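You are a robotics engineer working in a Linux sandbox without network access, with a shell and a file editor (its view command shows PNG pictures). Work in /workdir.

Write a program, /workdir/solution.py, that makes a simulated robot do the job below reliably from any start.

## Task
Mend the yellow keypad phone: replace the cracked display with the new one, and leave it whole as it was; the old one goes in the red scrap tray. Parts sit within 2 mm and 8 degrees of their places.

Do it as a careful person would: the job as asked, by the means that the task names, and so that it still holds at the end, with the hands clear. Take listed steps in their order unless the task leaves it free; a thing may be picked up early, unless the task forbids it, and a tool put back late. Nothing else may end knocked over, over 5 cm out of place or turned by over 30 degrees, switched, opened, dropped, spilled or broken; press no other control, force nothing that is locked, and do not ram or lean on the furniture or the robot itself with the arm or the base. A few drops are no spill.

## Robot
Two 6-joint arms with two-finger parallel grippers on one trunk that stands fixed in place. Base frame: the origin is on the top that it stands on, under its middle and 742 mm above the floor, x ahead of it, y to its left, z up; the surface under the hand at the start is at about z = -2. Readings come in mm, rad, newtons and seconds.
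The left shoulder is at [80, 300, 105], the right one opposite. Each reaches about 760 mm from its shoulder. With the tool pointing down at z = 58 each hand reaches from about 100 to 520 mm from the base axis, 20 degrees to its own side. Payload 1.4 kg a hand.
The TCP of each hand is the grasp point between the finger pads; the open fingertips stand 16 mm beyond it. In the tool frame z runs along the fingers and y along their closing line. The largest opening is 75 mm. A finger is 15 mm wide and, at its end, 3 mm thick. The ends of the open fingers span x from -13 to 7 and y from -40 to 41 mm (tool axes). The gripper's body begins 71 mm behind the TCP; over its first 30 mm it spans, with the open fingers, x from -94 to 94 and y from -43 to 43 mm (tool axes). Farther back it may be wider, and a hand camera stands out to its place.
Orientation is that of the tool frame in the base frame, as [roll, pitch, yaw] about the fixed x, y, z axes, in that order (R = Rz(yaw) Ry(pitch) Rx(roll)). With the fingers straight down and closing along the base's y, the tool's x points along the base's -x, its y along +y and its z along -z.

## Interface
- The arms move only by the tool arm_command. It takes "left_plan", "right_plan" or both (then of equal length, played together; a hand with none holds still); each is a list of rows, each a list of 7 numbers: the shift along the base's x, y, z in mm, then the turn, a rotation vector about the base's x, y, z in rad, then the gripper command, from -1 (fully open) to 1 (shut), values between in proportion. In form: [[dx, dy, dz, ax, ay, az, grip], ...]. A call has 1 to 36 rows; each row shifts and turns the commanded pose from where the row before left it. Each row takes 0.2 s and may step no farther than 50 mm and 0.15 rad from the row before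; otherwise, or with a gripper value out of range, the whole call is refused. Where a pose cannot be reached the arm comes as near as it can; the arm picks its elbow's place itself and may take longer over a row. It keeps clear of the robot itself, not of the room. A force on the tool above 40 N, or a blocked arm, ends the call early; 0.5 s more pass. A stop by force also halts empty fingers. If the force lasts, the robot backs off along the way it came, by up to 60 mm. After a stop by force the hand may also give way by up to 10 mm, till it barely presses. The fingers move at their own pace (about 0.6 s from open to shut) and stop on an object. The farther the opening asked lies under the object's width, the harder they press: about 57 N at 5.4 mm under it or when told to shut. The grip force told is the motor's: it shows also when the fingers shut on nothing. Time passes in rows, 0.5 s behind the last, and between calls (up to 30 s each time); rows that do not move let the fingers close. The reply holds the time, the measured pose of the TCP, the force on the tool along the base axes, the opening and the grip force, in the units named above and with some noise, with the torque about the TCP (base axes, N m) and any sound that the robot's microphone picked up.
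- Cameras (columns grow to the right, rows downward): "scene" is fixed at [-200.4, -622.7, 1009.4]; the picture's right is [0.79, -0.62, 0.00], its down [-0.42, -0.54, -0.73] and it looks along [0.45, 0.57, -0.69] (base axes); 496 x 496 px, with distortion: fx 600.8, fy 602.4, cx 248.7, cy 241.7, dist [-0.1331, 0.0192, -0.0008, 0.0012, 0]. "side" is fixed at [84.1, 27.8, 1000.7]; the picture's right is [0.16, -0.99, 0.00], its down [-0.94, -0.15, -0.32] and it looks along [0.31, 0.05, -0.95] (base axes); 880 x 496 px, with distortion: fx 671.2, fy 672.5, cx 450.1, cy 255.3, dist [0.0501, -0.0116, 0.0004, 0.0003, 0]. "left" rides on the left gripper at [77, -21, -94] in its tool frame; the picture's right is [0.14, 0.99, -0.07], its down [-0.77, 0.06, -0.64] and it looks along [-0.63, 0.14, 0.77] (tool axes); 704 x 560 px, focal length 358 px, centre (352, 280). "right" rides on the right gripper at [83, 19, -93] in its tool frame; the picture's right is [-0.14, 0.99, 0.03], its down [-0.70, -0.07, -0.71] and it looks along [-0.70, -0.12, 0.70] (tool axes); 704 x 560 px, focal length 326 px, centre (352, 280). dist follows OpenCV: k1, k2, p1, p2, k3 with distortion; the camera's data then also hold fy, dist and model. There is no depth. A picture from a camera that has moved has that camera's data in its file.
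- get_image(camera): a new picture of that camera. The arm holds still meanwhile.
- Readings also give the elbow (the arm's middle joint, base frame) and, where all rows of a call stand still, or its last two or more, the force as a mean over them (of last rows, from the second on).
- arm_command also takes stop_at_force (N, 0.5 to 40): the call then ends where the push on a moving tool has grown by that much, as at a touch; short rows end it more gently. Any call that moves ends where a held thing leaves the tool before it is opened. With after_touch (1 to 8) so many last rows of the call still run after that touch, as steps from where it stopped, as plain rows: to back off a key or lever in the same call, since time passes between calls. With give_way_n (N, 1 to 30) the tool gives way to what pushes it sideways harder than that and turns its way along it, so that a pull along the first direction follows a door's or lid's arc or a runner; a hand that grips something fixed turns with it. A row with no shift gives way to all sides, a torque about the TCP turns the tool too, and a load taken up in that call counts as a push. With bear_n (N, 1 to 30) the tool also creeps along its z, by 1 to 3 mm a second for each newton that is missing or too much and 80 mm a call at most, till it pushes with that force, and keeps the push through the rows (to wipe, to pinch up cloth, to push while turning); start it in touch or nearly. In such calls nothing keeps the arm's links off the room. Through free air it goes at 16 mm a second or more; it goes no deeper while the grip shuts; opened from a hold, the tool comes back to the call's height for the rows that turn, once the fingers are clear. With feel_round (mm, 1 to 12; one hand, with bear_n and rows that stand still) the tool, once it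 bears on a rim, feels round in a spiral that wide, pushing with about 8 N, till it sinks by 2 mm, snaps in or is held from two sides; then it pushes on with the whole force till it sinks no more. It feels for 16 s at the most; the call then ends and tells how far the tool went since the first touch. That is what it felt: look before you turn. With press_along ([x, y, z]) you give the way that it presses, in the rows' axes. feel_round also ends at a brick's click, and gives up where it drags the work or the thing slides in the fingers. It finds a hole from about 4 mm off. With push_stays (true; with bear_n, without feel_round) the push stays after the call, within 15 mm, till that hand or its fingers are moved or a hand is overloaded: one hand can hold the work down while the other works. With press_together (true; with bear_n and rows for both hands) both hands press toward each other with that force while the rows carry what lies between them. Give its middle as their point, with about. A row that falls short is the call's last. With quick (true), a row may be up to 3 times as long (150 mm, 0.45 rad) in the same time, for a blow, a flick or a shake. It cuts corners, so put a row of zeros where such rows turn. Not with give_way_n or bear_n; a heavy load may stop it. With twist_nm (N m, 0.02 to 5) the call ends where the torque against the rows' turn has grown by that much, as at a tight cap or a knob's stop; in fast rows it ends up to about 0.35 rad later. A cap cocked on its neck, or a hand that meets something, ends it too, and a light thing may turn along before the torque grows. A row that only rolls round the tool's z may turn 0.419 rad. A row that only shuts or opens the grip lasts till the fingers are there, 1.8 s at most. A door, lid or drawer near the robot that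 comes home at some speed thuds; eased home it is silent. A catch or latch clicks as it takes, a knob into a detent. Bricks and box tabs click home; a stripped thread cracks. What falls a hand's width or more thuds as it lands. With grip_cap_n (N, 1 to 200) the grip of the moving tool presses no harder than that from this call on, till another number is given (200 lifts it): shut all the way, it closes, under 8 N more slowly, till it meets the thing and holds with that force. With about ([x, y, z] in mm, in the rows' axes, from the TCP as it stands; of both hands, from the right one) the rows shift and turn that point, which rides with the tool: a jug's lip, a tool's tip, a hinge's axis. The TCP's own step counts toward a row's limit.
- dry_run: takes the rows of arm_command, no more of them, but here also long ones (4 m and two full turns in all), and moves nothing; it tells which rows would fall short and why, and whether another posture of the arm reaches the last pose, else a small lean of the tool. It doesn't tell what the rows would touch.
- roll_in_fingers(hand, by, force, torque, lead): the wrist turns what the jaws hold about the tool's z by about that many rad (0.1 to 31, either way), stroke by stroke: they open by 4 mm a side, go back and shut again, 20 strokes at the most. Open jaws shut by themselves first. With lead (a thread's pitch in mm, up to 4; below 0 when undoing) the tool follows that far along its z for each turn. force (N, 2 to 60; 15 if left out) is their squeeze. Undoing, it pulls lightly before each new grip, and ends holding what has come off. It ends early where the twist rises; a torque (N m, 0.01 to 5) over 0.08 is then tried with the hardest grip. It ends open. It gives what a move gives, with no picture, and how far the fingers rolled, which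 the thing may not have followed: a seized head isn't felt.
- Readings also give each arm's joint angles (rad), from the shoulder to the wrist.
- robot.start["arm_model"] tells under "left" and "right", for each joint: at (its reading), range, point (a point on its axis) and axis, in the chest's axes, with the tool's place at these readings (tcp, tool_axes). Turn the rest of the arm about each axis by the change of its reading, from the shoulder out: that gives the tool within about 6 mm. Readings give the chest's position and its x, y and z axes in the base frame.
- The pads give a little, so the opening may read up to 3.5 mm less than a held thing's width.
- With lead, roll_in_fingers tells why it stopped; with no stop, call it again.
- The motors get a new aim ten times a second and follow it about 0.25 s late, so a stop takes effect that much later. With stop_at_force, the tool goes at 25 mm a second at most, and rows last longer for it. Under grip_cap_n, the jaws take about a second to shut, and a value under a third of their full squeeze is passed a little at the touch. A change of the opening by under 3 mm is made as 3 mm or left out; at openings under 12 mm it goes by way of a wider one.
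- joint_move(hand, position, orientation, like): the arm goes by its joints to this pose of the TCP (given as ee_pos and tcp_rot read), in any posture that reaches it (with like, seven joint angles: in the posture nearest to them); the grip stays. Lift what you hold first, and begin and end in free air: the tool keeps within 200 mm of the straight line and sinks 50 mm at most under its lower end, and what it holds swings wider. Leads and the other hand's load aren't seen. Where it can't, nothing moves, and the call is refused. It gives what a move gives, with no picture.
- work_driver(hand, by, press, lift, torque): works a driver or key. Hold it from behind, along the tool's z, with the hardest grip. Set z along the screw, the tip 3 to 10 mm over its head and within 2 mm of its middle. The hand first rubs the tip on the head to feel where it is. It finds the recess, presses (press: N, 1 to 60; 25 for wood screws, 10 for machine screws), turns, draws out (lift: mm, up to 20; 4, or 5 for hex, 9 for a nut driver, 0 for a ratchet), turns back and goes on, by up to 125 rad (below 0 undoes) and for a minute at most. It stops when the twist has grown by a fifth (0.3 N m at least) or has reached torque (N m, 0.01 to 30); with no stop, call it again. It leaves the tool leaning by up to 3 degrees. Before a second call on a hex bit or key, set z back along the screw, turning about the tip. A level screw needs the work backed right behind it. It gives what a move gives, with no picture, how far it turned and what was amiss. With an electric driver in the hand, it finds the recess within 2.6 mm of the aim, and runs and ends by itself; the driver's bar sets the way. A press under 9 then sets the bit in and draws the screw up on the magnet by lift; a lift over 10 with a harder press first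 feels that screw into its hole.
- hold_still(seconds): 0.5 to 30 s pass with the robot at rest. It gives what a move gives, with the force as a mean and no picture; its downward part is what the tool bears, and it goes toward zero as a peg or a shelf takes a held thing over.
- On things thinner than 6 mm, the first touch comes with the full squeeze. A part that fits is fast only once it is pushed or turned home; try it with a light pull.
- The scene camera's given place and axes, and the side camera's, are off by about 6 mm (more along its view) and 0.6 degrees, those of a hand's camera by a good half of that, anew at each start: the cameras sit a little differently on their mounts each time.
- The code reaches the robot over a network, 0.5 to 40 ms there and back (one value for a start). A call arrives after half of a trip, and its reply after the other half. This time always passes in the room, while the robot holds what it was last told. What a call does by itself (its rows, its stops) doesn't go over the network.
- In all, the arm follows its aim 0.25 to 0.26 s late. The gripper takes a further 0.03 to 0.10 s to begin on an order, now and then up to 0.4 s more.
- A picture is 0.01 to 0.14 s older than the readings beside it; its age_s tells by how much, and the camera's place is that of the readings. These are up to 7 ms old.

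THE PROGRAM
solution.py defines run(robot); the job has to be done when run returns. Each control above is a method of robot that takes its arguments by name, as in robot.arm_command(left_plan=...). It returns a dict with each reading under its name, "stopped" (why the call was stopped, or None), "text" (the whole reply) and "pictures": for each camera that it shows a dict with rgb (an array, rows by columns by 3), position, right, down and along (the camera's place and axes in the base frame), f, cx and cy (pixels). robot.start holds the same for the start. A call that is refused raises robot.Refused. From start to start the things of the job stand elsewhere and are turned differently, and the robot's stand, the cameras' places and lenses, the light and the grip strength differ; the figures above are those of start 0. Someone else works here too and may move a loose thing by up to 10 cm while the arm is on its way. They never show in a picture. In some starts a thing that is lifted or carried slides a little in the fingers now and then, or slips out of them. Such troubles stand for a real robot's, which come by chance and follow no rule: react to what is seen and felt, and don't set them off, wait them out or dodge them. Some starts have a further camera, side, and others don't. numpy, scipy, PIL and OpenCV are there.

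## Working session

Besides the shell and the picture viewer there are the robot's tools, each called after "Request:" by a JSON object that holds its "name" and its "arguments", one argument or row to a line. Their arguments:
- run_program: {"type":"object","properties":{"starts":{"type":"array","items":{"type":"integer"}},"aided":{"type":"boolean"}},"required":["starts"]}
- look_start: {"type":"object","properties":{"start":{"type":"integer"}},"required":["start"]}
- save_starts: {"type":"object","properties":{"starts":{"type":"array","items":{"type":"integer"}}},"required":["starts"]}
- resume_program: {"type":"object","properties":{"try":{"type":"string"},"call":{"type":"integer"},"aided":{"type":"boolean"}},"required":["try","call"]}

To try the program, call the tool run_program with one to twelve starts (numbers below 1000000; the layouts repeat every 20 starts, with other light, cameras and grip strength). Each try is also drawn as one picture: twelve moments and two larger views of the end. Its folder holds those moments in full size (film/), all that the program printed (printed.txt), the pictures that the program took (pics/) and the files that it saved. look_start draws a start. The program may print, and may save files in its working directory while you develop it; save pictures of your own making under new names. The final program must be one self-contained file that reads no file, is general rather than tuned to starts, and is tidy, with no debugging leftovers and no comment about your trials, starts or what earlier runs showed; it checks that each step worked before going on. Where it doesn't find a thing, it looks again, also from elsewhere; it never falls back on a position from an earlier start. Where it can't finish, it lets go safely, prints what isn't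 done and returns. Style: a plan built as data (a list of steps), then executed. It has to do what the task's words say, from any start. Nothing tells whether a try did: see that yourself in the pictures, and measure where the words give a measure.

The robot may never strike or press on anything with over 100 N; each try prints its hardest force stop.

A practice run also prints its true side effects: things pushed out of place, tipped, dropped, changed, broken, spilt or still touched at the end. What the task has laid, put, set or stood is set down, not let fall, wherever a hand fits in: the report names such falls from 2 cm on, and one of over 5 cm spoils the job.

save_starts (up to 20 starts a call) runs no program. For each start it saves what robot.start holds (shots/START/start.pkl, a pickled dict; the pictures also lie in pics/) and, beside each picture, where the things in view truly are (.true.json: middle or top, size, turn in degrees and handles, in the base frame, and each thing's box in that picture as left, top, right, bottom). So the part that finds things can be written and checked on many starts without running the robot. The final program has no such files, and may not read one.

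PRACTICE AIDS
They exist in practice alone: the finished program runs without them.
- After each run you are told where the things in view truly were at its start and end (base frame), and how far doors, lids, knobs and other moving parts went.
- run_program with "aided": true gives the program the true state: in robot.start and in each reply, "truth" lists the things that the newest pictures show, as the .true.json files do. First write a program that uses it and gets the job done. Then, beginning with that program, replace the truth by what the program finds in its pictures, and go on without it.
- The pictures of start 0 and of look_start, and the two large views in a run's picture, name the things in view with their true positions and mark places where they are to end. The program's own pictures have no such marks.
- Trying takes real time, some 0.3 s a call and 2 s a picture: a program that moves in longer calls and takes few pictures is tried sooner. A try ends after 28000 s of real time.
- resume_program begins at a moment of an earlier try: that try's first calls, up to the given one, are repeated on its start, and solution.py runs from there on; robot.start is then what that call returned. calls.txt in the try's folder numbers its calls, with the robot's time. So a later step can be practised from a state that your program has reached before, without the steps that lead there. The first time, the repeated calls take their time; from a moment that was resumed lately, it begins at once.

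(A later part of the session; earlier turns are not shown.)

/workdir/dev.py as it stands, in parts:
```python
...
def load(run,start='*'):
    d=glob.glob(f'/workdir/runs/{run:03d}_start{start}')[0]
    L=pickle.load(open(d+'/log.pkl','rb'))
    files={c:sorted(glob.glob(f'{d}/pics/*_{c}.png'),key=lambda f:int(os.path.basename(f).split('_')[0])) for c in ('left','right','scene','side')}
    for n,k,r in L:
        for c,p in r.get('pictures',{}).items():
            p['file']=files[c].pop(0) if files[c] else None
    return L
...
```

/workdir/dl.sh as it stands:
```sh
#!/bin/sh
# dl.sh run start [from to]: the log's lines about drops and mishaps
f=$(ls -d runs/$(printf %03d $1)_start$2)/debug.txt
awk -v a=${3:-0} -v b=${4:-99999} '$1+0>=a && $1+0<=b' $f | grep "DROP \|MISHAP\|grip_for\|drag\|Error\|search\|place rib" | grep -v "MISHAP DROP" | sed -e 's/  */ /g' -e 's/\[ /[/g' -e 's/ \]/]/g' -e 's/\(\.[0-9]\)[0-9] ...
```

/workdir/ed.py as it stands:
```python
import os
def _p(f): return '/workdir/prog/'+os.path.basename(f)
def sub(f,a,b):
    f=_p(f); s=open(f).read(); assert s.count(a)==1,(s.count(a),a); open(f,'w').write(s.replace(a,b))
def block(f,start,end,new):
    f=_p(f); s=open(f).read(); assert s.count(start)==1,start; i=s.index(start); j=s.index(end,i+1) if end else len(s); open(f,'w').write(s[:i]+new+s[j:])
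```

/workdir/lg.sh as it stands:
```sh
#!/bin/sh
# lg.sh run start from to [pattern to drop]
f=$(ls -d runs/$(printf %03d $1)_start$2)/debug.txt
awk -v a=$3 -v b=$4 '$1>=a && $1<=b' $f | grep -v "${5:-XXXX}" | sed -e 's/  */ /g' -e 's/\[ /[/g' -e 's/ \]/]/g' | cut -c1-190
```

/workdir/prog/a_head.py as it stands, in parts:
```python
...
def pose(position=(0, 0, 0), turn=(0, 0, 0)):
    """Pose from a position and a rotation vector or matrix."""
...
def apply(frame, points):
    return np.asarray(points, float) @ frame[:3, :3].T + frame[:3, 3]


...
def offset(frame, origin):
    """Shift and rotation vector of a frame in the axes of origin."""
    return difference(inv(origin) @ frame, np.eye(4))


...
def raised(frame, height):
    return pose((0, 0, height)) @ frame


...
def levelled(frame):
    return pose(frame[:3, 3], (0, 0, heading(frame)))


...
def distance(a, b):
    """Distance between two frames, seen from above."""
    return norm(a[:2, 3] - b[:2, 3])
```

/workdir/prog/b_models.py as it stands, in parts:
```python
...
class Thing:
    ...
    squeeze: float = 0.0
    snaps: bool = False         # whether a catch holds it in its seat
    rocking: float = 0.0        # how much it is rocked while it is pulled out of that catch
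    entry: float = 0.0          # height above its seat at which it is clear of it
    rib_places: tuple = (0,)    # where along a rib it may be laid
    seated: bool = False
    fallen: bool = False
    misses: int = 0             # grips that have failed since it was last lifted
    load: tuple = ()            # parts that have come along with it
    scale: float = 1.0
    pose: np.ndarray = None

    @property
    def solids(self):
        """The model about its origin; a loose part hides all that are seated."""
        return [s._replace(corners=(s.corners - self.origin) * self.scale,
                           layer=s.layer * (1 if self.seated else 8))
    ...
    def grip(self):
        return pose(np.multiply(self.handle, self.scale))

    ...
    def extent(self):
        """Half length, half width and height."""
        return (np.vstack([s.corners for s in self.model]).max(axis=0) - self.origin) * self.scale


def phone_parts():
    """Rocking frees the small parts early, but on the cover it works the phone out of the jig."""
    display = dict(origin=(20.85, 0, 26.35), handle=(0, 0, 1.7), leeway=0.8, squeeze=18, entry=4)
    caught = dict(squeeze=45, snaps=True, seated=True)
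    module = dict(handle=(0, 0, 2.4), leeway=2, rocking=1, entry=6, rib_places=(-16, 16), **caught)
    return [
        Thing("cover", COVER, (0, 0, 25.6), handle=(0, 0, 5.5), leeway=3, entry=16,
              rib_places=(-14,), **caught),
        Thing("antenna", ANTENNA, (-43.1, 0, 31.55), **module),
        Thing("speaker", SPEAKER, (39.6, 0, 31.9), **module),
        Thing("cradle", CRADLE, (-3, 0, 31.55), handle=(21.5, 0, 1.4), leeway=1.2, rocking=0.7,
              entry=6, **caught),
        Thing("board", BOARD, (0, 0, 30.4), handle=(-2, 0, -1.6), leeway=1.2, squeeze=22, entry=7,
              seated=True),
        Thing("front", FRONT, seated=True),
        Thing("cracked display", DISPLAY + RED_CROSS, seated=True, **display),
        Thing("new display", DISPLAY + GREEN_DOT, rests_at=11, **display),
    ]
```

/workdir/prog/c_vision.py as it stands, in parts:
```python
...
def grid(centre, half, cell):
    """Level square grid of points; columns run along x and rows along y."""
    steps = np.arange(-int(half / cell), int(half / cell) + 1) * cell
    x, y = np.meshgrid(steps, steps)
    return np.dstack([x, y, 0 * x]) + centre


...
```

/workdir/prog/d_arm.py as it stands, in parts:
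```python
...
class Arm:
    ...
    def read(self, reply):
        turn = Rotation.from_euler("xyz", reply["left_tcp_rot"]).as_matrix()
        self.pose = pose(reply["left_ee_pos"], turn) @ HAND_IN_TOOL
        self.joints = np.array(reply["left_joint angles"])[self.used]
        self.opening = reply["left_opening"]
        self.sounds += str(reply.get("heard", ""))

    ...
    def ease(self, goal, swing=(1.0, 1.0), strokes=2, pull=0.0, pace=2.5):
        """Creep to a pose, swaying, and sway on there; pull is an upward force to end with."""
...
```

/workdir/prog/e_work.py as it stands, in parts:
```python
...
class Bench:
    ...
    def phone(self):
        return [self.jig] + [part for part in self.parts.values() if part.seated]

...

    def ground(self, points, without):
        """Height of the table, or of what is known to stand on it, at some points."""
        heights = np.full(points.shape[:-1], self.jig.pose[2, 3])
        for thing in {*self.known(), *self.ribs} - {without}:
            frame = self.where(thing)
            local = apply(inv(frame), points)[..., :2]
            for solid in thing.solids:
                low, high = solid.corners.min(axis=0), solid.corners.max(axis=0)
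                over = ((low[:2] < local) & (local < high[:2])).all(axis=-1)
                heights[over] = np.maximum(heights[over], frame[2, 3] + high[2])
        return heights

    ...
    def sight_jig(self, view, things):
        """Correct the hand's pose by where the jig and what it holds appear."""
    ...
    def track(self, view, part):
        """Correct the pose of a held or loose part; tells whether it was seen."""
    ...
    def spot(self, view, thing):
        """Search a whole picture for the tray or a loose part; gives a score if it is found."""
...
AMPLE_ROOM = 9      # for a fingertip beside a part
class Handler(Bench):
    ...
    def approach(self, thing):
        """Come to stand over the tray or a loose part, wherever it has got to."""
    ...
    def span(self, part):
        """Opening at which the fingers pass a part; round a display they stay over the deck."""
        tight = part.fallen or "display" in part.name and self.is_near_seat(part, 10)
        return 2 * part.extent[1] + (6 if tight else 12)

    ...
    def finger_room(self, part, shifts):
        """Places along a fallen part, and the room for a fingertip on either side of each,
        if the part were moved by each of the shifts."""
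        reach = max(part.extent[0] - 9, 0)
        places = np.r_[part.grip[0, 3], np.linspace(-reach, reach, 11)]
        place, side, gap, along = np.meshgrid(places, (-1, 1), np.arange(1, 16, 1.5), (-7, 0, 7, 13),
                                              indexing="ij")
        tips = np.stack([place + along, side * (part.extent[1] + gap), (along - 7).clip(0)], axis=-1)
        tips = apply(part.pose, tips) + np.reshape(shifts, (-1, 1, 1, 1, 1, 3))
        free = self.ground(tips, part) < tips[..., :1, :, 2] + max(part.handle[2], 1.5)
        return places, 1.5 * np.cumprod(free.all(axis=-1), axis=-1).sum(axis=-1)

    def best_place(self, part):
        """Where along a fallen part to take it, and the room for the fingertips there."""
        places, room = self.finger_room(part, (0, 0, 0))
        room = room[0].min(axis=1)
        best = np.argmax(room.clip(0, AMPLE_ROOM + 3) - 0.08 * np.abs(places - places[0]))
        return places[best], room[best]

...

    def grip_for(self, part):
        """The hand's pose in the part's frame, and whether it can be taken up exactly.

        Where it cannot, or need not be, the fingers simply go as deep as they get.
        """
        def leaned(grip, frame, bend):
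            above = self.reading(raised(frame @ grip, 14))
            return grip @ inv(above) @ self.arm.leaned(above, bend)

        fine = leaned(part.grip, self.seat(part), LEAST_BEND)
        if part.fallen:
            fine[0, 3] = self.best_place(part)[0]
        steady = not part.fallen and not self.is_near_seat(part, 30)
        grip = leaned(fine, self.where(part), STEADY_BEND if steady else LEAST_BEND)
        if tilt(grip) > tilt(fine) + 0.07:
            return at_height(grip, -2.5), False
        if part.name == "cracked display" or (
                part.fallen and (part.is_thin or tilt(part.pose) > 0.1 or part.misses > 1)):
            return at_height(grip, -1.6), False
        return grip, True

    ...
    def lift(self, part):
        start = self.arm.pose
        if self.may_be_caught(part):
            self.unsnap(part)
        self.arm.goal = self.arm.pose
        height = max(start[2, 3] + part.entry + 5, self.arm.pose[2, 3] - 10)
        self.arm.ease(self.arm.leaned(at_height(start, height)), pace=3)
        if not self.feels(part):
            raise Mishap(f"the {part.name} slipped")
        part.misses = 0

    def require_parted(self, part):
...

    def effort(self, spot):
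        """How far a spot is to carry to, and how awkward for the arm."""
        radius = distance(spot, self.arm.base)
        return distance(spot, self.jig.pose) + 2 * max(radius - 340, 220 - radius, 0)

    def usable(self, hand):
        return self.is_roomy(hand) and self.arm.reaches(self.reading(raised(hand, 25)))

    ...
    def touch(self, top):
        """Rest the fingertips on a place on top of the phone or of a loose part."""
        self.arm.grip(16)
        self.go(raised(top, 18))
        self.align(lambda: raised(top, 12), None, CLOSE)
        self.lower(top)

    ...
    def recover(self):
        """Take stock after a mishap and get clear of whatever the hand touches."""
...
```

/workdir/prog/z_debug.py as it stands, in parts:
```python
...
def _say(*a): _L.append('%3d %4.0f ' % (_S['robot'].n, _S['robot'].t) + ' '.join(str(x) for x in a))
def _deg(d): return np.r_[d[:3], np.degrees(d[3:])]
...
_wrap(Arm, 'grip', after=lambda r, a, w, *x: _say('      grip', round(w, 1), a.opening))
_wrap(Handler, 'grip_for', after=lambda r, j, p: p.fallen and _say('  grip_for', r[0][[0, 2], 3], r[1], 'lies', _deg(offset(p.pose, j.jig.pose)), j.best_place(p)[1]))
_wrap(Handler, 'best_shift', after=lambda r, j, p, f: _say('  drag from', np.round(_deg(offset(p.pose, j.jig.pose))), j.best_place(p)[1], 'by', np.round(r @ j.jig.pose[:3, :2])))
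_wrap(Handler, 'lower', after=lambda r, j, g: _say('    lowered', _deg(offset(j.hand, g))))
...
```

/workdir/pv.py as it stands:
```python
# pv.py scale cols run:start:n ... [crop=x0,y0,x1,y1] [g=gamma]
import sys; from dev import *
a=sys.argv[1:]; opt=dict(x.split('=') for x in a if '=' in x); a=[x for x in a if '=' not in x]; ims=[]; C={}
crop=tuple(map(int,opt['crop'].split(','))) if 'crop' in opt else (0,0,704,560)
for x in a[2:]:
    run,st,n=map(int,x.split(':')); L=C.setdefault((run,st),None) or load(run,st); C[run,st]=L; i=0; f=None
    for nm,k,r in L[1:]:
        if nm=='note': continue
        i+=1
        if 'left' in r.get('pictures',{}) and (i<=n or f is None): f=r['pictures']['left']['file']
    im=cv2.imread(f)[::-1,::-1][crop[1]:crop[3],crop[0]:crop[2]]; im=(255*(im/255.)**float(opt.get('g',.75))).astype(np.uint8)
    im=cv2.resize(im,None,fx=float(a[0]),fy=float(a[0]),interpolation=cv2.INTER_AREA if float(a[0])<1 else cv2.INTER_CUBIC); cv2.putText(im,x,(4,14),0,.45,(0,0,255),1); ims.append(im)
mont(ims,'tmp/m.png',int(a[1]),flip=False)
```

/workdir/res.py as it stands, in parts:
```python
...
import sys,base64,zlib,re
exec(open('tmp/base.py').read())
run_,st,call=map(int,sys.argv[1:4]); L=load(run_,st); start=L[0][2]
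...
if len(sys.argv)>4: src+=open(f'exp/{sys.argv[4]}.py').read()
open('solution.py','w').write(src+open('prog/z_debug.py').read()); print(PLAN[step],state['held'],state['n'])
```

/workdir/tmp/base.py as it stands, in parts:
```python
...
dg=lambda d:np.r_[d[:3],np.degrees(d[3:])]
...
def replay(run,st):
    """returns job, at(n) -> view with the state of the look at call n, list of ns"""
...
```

```bash
cd /workdir && ./dl.sh 48 13 | head -70
```

```text
 2 0 place rib [-100. -133.]
 3 386 DROP board [-50. -49. 38.]
 10 394 drag from [-35. -67. 0. 0. 0. 4.] 1.5 by [-0. 4.]
 23 426 drag from [-35. -65. 0. 0. 0. 3.] 3.0 by [-4. 2.]
 36 457 drag from [-35. -65. 0. 0. 0. 3.] 3.0 by [4. 0.]
 49 489 drag from [-33. -64. 0. 0. 0. 3.] 3.0 by [-3. -2.]
 62 521 grip_for [-15.6 -1.6] False lies [-34.9 -66.6 1.8 0.1 0.9 3.2] 6.0
 68 539 !! MISHAP something keeps the fingers from the board 
 75 550 drag from [-35. -67. 2. 0. 1. 3.] 6.0 by [-8. -0.]
 89 586 drag from [-41. -67. 0. 0. 0. 4.] 1.5 by [-2. 3.]
102 617 drag from [-42. -66. 0. 0. 0. 3.] 3.0 by [3. 2.]
115 649 drag from [-40. -65. 0. 0. 0. 3.] 3.0 by [-4. -0.]
128 681 drag from [-41. -65. 0. 0. 0. 3.] 3.0 by [3. 2.]
141 713 grip_for [-15.6 -1.6] False lies [-38.5 -63.8 0.2 0. 0. 2.9] 3.0
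149 734 !! MISHAP something keeps the fingers from the board 
156 745 drag from [-39. -64. 0. 0. 0. 3.] 3.0 by [-3. -2.]
169 776 drag from [-40. -66. 1. 0. 0. 3.] 3.0 by [-4. -0.]
182 808 drag from [-42. -67. 1. 0. 0. 3.] 1.5 by [3. 2.]
195 840 drag from [-40. -65. 0. 0. 0. 3.] 3.0 by [3. 2.]
208 872 drag from [-38. -64. 0. 0. 0. 3.] 3.0 by [-4. -0.]
221 904 grip_for [-7.8 -1.6] False lies [-39.6 -64.5 0.3 0. 0. 3.3] 3.0
227 924 !! MISHAP something keeps the fingers from the board 
233 932 drag from [-40. -65. 0. 0. 0. 3.] 3.0 by [-4. -0.]
246 964 drag from [-41. -65. 0. 0. 0. 3.] 3.0 by [3. 2.]
259 996 drag from [-38. -64. 0. 0. 0. 3.] 3.0 by [4. -2.]
273 1031 drag from [-36. -65. 0. 0. 0. 3.] 3.0 by [3. 2.]
286 1063 drag from [-35. -64. 0. 0. 0. 3.] 3.0 by [4. -2.]
299 1095 grip_for [-1.8 -1.6] False lies [-32.5 -64.6 0.3 0. 0. 2.9] 3.0
306 1115 !! MISHAP something keeps the fingers from the board 
312 1123 drag from [-33. -65. 0. 0. 0. 3.] 3.0 by [-4. 2.]
325 1155 drag from [-33. -64. 0. 0. 0. 3.] 3.0 by [-3. -2.]
339 1190 drag from [-34. -66. 0. 0. 0. 3.] 3.0 by [4. 0.]
352 1222 drag from [-31. -66. 0. 0. 0. 3.] 3.0 by [4. 0.]
365 1254 drag from [-29. -66. 0. 0. 0. 3.] 3.0 by [4. 0.]
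378 1285 grip_for [-7.8 -1.6] False lies [-26.5 -64.2 0.3 0. 0. 2.8] 3.0
383 1302 !! MISHAP something keeps the fingers from the board 
389 1310 drag from [-27. -64. 0. 0. 0. 3.] 3.0 by [-4. -0.]
402 1342 drag from [-28. -65. 0. 0. 0. 3.] 3.0 by [-4. -0.]
415 1374 drag from [-30. -66. 0. 0. 0. 3.] 3.0 by [-4. -0.]
428 1406 grip_for [-15.6 -1.6] False lies [-31.5 -66.5 1.7 0.2 0.8 3.3] 6.0
434 1423 !! MISHAP something keeps the fingers from the board 
441 1433 drag from [-32. -67. 2. 0. 1. 3.] 6.0 by [-12. -1.]
454 1467 drag from [-44. -68. 0. 0. 0. 4.] 1.5 by [2. 4.]
467 1499 drag from [-42. -65. 0. 0. 0. 4.] 3.0 by [4. 0.]
480 1530 drag from [-39. -64. 0. 0. 0. 3.] 3.0 by [-4. -0.]
493 1563 drag from [-40. -65. 0. 0. 0. 3.] 3.0 by [3. 2.]
506 1594 grip_for [-15.6 -1.6] False lies [-37.5 -63.9 0.3 0. 0. 3.0] 3.0
512 1612 !! MISHAP something keeps the fingers from the board 
519 1622 drag from [-38. -64. 0. 0. 0. 3.] 3.0 by [-3. -2.]
532 1654 drag from [-39. -66. 0. 0. 0. 3.] 3.0 by [-4. 2.]
545 1686 drag from [-40. -65. 0. 0. 0. 3.] 3.0 by [-4. 2.]
558 1718 drag from [-40. -65. 0. 0. 0. 3.] 3.0 by [4. 0.]
571 1749 drag from [-37. -64. 0. 0. 0. 3.] 3.0 by [4. 0.]
584 1781 grip_for [-1.8 -1.6] False lies [-35.4 -64.9 0.3 0. 0. 2.6] 3.0
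589 1798 !! MISHAP something keeps the fingers from the board 
595 1806 drag from [-35. -65. 0. 0. 0. 3.] 3.0 by [-4. 2.]
608 1838 drag from [-36. -65. 0. 0. 0. 3.] 3.0 by [4. 0.]
621 1870 drag from [-34. -65. 0. 0. 0. 3.] 3.0 by [3. 2.]
634 1902 drag from [-31. -64. 0. 0. 0. 3.] 1.5 by [-3. -2.]
647 1934 drag from [-33. -65. 0. 0. 0. 2.] 3.0 by [3. 2.]
660 1965 grip_for [-1.8 -1.6] False lies [-29.7 -63.2 0.3 0. 0. 2.0] 1.5
665 1981 !! MISHAP something keeps the fingers from the board 
```

```bash
cd /workdir && cat > tmp/t.py <<'E'
from ed import *
f='e_work.py'
sub(f,'def ground(self, points, without):','def ground(self, points, *without):')
sub(f,'- {without}:','- {*without}:')
sub('b_models.py','''    load: tuple = () ''','''    tried: tuple = ()           # places to which it was to be dragged since then
    load: tuple = () ''')
sub(f,'        part.misses = 0\n','        part.misses, part.tried = 0, ()\n')
sub(f,'reach = max(part.extent[0] - 9, 0)','reach = max(part.extent[0] - 8, 0)')
block(f,'    def best_place(self, part):','    def grip_for(self, part):','''    def best_place(self, part):
        """Where to put the hand over a fallen part, and the room for the fingertips there."""
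        places, ((*_,),) = None, ((),)
'''.replace("        places, ((*_,),) = None, ((),)\n",'''        places, (sides,) = self.finger_room(part, (0, 0, 0))
        sides = sides.clip(0, AMPLE_ROOM + 3)
        best = np.argmax(sides.min(axis=1) + 0.3 * sides.max(axis=1)
                         - 0.05 * np.abs(places - places[0]))
        aside = np.clip(0.25 * (sides[best, 1] - sides[best, 0]), -1.2, 1.2)
        return (places[best], aside), sides[best].min()

    def best_shift(self, part):
        """A short way, not uphill, to an untried place with room for the fingers, and that room."""
        xs, ys = (0, 8, 16, 24, 32, 48, 64, 80, 100), (0, 3, 6, 10, 16, 24, 36)
        shifts = np.array([(x, y, 0) for x in np.union1d(xs, np.negative(xs))
                           for y in np.union1d(ys, np.negative(ys)) if x or y])
        shifts = shifts @ levelled(part.pose)[:3, :3].T
        movable = [other for other in self.parts.values() if other.snaps and not other.seated]
        body = apply(part.pose, grid(0, 1, 0.25).reshape(-1, 3) * (part.extent - 2))
        bottom = np.maximum(body[:, 2] + 1, self.ground(body, part))
        way = body + np.multiply.outer((0.25, 0.5, 0.75, 1), shifts)[:, :, None]
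        climb = (self.ground(way, part, *movable) - bottom).max(axis=(0, 2)).clip(0, 2)
        sides = self.finger_room(part, shifts)[1]
        room = sides.min(axis=2).max(axis=1).clip(0, AMPLE_ROOM + 3)
        cost = 6 * climb + 0.04 * norm(shifts, axis=1) - room - 0.5 * sides.mean(axis=(1, 2))
        cost += sum(2 * (norm(part.pose[:3, 3] + shifts - old, axis=1) < 10) for old in part.tried)
        return shifts[cost.argmin()], room[cost.argmin()]

    def make_room(self, part):
        """Drag a fallen part away from what hinders the fingers; their tips slide half the way."""
        for count in range(4):
            shift, room = self.best_shift(part)
            if self.best_place(part)[1] >= np.clip(room, 4, AMPLE_ROOM) and (count or not part.misses):
                return
            part.tried += (part.pose[:3, 3] + shift,)
            shift *= min(1, 0.8 * part.extent[0] / norm(shift))
            self.touch(levelled(part.pose @ pose((0, 0, part.extent[2]))))
            self.arm.ease(pose(2 * shift) @ raised(self.arm.goal, -5), strokes=4)
            part.pose = pose(shift) @ part.pose
            self.recover()
            self.arm.grip(self.span(part))
            self.approach(part)

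'''))
sub(f,'fine[0, 3] = self.best_place(part)[0]','fine[:2, 3] = self.best_place(part)[0]')
f='z_debug.py'
sub(f,"after=lambda r, j, p, f: _say('  drag from'","after=lambda r, j, p: _say('  drag from'")
sub(f,"np.round(r @ j.jig.pose[:3, :2])))","np.round(r[0] @ j.jig.pose[:3, :2]), r[1]))")
sub(f,"r[0][[0, 2], 3], r[1], 'lies', _deg(offset(p.pose, j.jig.pose)), j.best_place(p)[1]","r[0][:3, 3], r[1]")
E
python - < tmp/t.py; python res.py 37 13 214 e7; cat > tmp/t.py <<'E'
exec(open('tmp/base.py').read())
for run,st,N in ((48,13,(10,36,141,660)),(44,12,(11,24,252,301,452,678,744)),(37,3,(302,312))):
  j,at,ns=replay(run,st); b=j.parts['board' if st!=3 else 'new display']
  for n in N:
    v=at(min(ns,key=lambda m:abs(m-n))); j.sight_jig(v,j.phone()); ok=j.track(v,b) or j.spot(v,b); t=time.time(); s,r=j.best_shift(b)
    print(n,np.round(dg(offset(b.pose,j.jig.pose))),np.r_[j.best_place(b)],s@j.jig.pose[:3,:2],r,round(time.time()-t,1))
E
python - < tmp/t.py
```

```text
('park', 'board') board 214
10 [-35. -67.   0.   0.   0.   4.] [-1.87  0.75  1.5 ] [-100.43    3.74] 12.0 0.5
36 [-35. -65.   0.   0.   0.   3.] [-8.02 -0.38  3.  ] [100.18  -0.  ] 12.0 0.4
141 [-39. -64.   0.   0.   0.   3.] [-16.05  -0.38   3.  ] [-100.18    0.93] 12.0 0.5
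660 [-30. -63.   0.   0.   0.   2.] [-40.12  -0.75   3.  ] [-100.15    2.41] 12.0 0.5
11 [-32. -65.   0.   0.   0.   2.] [-24.98  -1.2    3.  ] [  0.65 -15.99] 12.0 0.5
24 [-34. -69.   0.   0.   0.   2.] [-16.65  -1.2    6.  ] [ 0.39 -9.99] 12.0 0.4
252 [-48. -54.   8.   8.   0.  -4.] [16.65  0.   12.  ] [-0.38 -5.99] 12.0 0.4
301 [-53. -98.   3.   9.   0.   5.] [-1.93  1.2   1.5 ] [-1.36 15.94] 12.0 0.4
452 [-48. -63.   5.  15.  -0.  -2.] [-1.93  0.   12.  ] [-0.1 -3. ] 12.0 0.4
678 [-65. -68.   4.  -1.   4.  -9.] [-24.98   0.    12.  ] [-1.61 -9.87] 12.0 0.4
744 [ -68. -119.    3.   -9.   -1.    3.] [-1.93  0.   12.  ] [ 0.17 -3.  ] 12.0 0.4
302 [-108.   24.    4.  -17.   -0.   -2.] [ 8.53  0.   12.  ] [-8.17 -5.76] 12.0 0.4
312 [-108.   24.    4.  -17.   -0.   -1.] [ 8.53  0.   12.  ] [-8.14 -5.8 ] 12.0 0.4
```

```bash
cd /workdir && cat > tmp/t.py <<'E'
from ed import *
f='e_work.py'
sub(f,'''        cost = 6 * climb + 0.04 * norm(shifts, axis=1) - room - 0.5 * sides.mean(axis=(1, 2))
        cost += sum(2 * (norm(part.pose[:3, 3] + shifts - old, axis=1) < 10) for old in part.tried)
        return shifts[cost.argmin()], room[cost.argmin()]
''','''        lengths = norm(shifts, axis=1)
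        steps = shifts * np.minimum(1, 0.8 * part.extent[0] / lengths)[:, None]
        cost = 6 * climb + 0.05 * lengths - room - 0.5 * sides.mean(axis=(1, 2))
        cost += [0.05 * self.strain(pose(shift) @ part.pose) for shift in shifts]
        cost += sum(3 * (norm(part.pose[:3, 3] + steps - old, axis=1) < 10) for old in part.tried)
        return steps[cost.argmin()], room[cost.argmin()]
''')
sub(f,'"""A short way, not uphill, to an untried place with room for the fingers, and that room."""','"""An untried step, not uphill, toward a place with room for the fingers, and that room."""')
sub(f,'''            shift *= min(1, 0.8 * part.extent[0] / norm(shift))
''','')
block(f,'    def effort(self, spot):','    def usable(','''    def strain(self, spot):
        """How far a spot lies outside the range in which the arm works best."""
        radius = distance(spot, self.arm.base)
        return max(radius - 340, 220 - radius, 0)

    def effort(self, spot):
        return distance(spot, self.jig.pose) + 2 * self.strain(spot)

''')
E
python - < tmp/t.py; python res.py 37 13 214 e7
```

```text
('park', 'board') board 214
```

Request:
{"name": "resume_program", "arguments": {
  "try": "037_start13",
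  "call": 214
}}

```text
start 13: the program ran to its end; ended at 1748 s after 596 calls; force stops 1, the hardest at 113 N; side effects: none; picture: runs/049_start13/film.png
truly, at the start (base frame, mm): new display middle [342.0, 76.0, 10.0], turned -81.0 degrees; keypad phone front middle [310.0, 199.0, 25.0], turned -85.0 degrees; yellow phone cover middle [310.0, 199.0, 30.0], turned -85.0 degrees; red scrap tray top [371.0, 334.0, 2.0], turned -87.0 degrees; small main board middle [411.0, -241.0, 11.0], turned -85.0 degrees; red scrap tray middle [371.0, 334.0, 9.0], turned -87.0 degrees; rear camera middle [473.0, -255.0, 12.0], turned -85.0 degrees; phone earpiece middle [469.0, -207.0, 11.0], turned -85.0 degrees; small phone frame middle [289.0, -254.0, 11.0], turned -85.0 degrees; blue parts mat middle [350.0, -194.0, 4.0], turned -85.0 degrees; large shield middle [404.0, -169.0, 11.0], turned -85.0 degrees; sim reader middle [338.0, -172.0, 11.0], turned -85.0 degrees; front camera middle [465.0, -159.0, 12.0], turned -85.0 degrees; vibration motor middle [282.0, -177.0, 11.0], turned -85.0 degrees; leaflet middle [575.0, 193.0, 124.0], turned -81.0 degrees; small shield middle [400.0, -117.0, 11.0], turned -85.0 degrees
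truly, at the end (base frame, mm): new display middle [341.0, 73.0, 10.0], turned -82.0 degrees; long circuit board middle [310.0, 198.0, 27.0], turned -85.0 degrees; blue phone battery middle [270.0, 378.0, 2.0], turned -85.0 degrees; keypad phone front middle [310.0, 199.0, 25.0], turned -85.0 degrees; speaker module middle [122.0, 165.0, 1.0], turned -149.0 degrees; antenna module middle [196.0, 174.0, 1.0], turned -157.0 degrees; battery cradle middle [270.0, 378.0, 0.0], turned -85.0 degrees; yellow phone cover middle [250.0, 298.0, 5.0], turned -85.0 degrees; red scrap tray top [371.0, 334.0, 2.0], turned -87.0 degrees; small main board middle [411.0, -241.0, 11.0], turned -85.0 degrees; rear camera middle [473.0, -255.0, 12.0], turned -85.0 degrees; phone earpiece middle [469.0, -207.0, 11.0], turned -85.0 degrees; red scrap tray middle [371.0, 334.0, 9.0], turned -87.0 degrees; small phone frame middle [289.0, -254.0, 11.0], turned -85.0 degrees; blue parts mat middle [350.0, -194.0, 4.0], turned -85.0 degrees; large shield middle [404.0, -169.0, 11.0], turned -85.0 degrees
```

```bash
cd /workdir && ./dl.sh 49 13 | head -60
```

```text
 2 0 place rib [-100. -133.]
 3 385 DROP board [-49. -50. 38.]
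 10 398 drag from [-35. -59. 5. 15. -0. -2.] 12.0 by [0. 3.] 12.0
 10 398 grip_for [-24.0 -0. -1.6] False
 21 426 !! MISHAP the fingers missed the board 
 27 436 drag from [-33. -62. 0. 0. 0. -0.] 0.0 by [-38. 0.] 12.0
 42 480 drag from [-78. -66. 1. 0. 0. 0.] 6.0 by [-38. 5.] 12.0
 59 527 drag from [-132. -65. 1. 0. 0. 0.] 12.0 by [-8. 16.] 12.0
 59 527 grip_for [-40.1 0. -1.6] False
 67 549 !! MISHAP something keeps the fingers from the board 
 74 559 drag from [-132. -65. 1. 0. 0. 0.] 12.0 by [-8. 16.] 12.0
 88 596 drag from [-141. -49. 2. 0. 0. 1.] 12.0 by [-16. -0.] 12.0
 88 596 grip_for [-1.8 0. -1.6] False
100 623 place rib [-100. -133.]
126 676 DROP board [-21. -45. 41.]
133 689 drag from [-33. -66. 0. 0. 0. 3.] 0.0 by [-38. 2.] 12.0
148 734 drag from [-82. -64. 1. 0. 0. 2.] 3.0 by [-38. 3.] 12.0
164 780 drag from [-132. -63. 1. 0. 0. 2.] 12.0 by [-0. 10.] 12.0
164 780 grip_for [-32.1 -0. -1.6] False
179 813 place rib [-100. -130.]
227 907 place rib [-101. -131.]
228 913 DROP board [-75. -64. 42.]
235 925 drag from [-56. -57. 6. 15. -0. -1.] 12.0 by [0. 3.] 12.0
235 925 grip_for [-16.0 -0. -1.6] False
250 957 place rib [-101. -131.]
276 1010 DROP board [-44. -77. 42.]
284 1023 drag from [-58. -96. 4. 0. 0. 5.] 12.0 by [-1. 10.] 12.0
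284 1023 grip_for [-1.8 -0. -1.6] False
291 1043 !! MISHAP something keeps the fingers from the board 
297 1052 drag from [-58. -96. 4. 0. 0. 5.] 12.0 by [-1. 10.] 12.0
310 1085 drag from [-58. -95. 3. 0. 0. 6.] 12.0 by [15. 12.] 12.0
310 1085 grip_for [-1.8 -0. -1.6] False
317 1105 !! MISHAP something keeps the fingers from the board 
323 1114 drag from [-58. -95. 3. 0. 0. 6.] 12.0 by [15. 12.] 12.0
338 1153 drag from [-54. -93. 3. 0. 0. 6.] 12.0 by [23. 13.] 12.0
338 1153 grip_for [-1.8 0. -1.6] False
375 1226 place rib [-95. -130.]
376 1232 DROP board [-62. -58. 41.]
381 1239 drag from [-56. -56. 6. 17. -0. -3.] 12.0 by [-8. 3.] 12.0
381 1239 grip_for [-24.0 0. -1.6] False
393 1270 !! MISHAP the arm stopped the held thing left the tool
399 1281 drag from [-55. -60. 5. 15. -1. -6.] 12.0 by [-15. 8.] 12.0
415 1322 drag from [-63. -60. 5. 14. -1. -4.] 12.0 by [-24. 8.] 12.0
415 1322 grip_for [-40.1 0. -1.6] False
426 1350 !! MISHAP the fingers missed the board 
432 1360 drag from [-64. -63. 0. 0. 0. -8.] 0.0 by [-38. 7.] 12.0
448 1408 drag from [-108. -58. 1. 0. 0. -7.] 12.0 by [-16. 5.] 12.0
448 1408 grip_for [-16.0 0. -1.6] False
463 1440 place rib [-95. -130.]
490 1496 DROP board [-39. -66. 41.]
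495 1502 drag from [-41. -70. 2. 0. 0. 3.] 12.0 by [1. -10.] 12.0
495 1502 grip_for [-40.1 0. -1.6] False
505 1533 !! MISHAP the arm stopped the force on the tool passed its limit at 113 N (the readings are from after the stop)
511 1543 drag from [-41. -68. 0. 0. 0. 3.] 1.5 by [-38. 3.] 12.0
527 1592 drag from [-87. -66. 1. 0. 0. 2.] 6.0 by [-32. 5.] 12.0
542 1635 drag from [-128. -67. 1. 0. 0. 2.] 9.0 by [7. 24.] 12.0
542 1635 grip_for [-40.1 0.7 -1.6] False
557 1668 place rib [-98. -134.]
```

```bash
cd /workdir && ./lg.sh 49 13 495 505; cat > tmp/t.py <<'E'
exec(open('tmp/base.py').read())
for run,st,R in ((49,13,range(499,507)),(49,13,range(64,68)),(49,13,range(288,292)),(44,12,range(684,688)),(46,12,None),(40,12,range(146,151))):
    L=[x for x in load(run,st) if x[0]!='note']
    if R is None:
        i=[i for i,x in enumerate(L) if 'force on' in str(x[2].get('stopped'))][0]; R=range(i-3,i+1)
    print(run)
    for i in R:
        n,k,r=L[i]
        if 'left_ee_pos' in r: print(i,len(k['left_plan']),k.get('grip_cap_n'),r['left_ee_pos'],np.degrees(r['left_tcp_rot']),r['left_contact_force'],r['left_opening'],str(r['stopped'])[:90])
E
python - < tmp/t.py; python pv.py 1.0 3 49:13:500 49:13:64 49:13:288 crop=130,130,600,540
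```

```text
495 1502 drag from [-41. -70. 2. 0. 0. 3.] 12.0 by [1. -10.] 12.0
495 1502 grip_for [-40.12 0. -1.6] False
496 1505 travel [232. 112. 51.] 3 [-1.25 -0.2 -0.08 -0.12 0.01 -0.04]
497 1507 travel [232. 112. 20.] 3 [-0.72 0.26 0.5 0.12 0.29 0.13]
498 1511 settle [0.27 0.22 -0.41 -0.06 -0.03 0.02] sag [1.92 -5.61 -8.74 14.2 1.42 -0.66]
499 1511 see [0.98, 0.65, 0.82] hand-part [-38.09 0.68 9.4 5.52 0.23 0.7]
500 1518 settle [-0.93 -0.19 0.43 0.01 0.16 0.12] sag [1.01 -4.87 -8.6 12.14 2.11 -2.94]
501 1518 see [0.89, 0.69, 0.84] hand-part [-40.85 0.04 8.46 -0.12 -0.11 0.04]
503 1526 bed_down board
505 1533 HEARD None stopped in row 1 (left hand): the force on the tool passed its limit at 113 N (the readings are from after the stop); the commanded pose is now the measured one [0.4, 0.2
505 1533 !! MISHAP the arm stopped (stopped in row 1 (left hand): the force on the tool passed its limit at 113 N (the readings are from after the stop); the commanded pose is now the measur
505 1533 recover
49
500 33 None [230.2, 113.5, 31.8] [-171.09   -0.34 -170.  ] [1.9, -0.3, -0.2] 44.1 None
502 27 None [230.8, 112.7, 21.8] [-170.8    -0.29 -170.23] [-1.2, 0.7, 1.4] 44.1 None
503 9 None [231.1, 112.8, 21.8] [-171.2    -0.29 -170.23] [0.5, 0.3, 0.8] 44.1 None
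504 11 None [231.5, 114.2, 20.4] [-171.6     0.   -169.88] [-0.3, -1.4, 8.6] 43.7 None
505 1 9 [229.1, 122.0, 20.3] [-173.78   -0.11 -170.11] [0.4, 0.2, -0.4] 8.7 stopped in row 1 (left hand): the force on the tool passed its limit at 113 N (the reading
506 7 None [228.2, 122.6, 20.8] [-174.18   -0.17 -170.51] [1.5, -0.3, 0.6] 0.0 None
49
64 17 None [136.6, 107.1, 31.6] [-177.1    -1.2  -171.83] [-0.4, -1.5, -0.6] 44.5 None
66 29 None [137.0, 108.0, 25.5] [-176.81   -1.2  -172.12] [0.9, 0.2, 8.9] 44.5 None
67 13 None [137.2, 107.7, 25.7] [-177.1    -1.09 -172.  ] [-0.8, 0.5, -0.4] 44.5 None
49
288 15 None [255.5, 87.9, 33.5] [-176.41   -0.11 -167.19] [1.7, -1.4, -0.2] 44.5 None
290 29 None [252.2, 88.5, 27.6] [-175.61   -0.63 -167.48] [-1.9, 1.2, 5.3] 44.5 None
291 13 None [252.8, 88.6, 28.6] [-176.41   -0.52 -167.48] [2.0, -1.0, 1.6] 44.5 None
44
684 9 None [315.9, 37.9, 18.7] [-172.8    -1.2   170.97] [-4.2, 1.9, 6.3] 45.6 None
685 13 None [314.9, 36.7, 15.0] [-179.11   -1.72  170.68] [-4.1, 1.1, 4.9] 45.6 None
686 7 None [314.7, 35.7, 13.0] [178.71  -1.38 170.68] [-1.0, -1.0, 11.1] 45.6 None
687 1 22 [314.4, 37.3, 12.5] [178.19  -1.72 170.63] [0.9, 1.3, 3.4] 37.7 stopped in row 1 (left hand): the force on the tool passed its limit at 40 N (the readingsTraceback (most recent call last):
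  File "<stdin>", line 5, in <module>
IndexError: list index out of range
```

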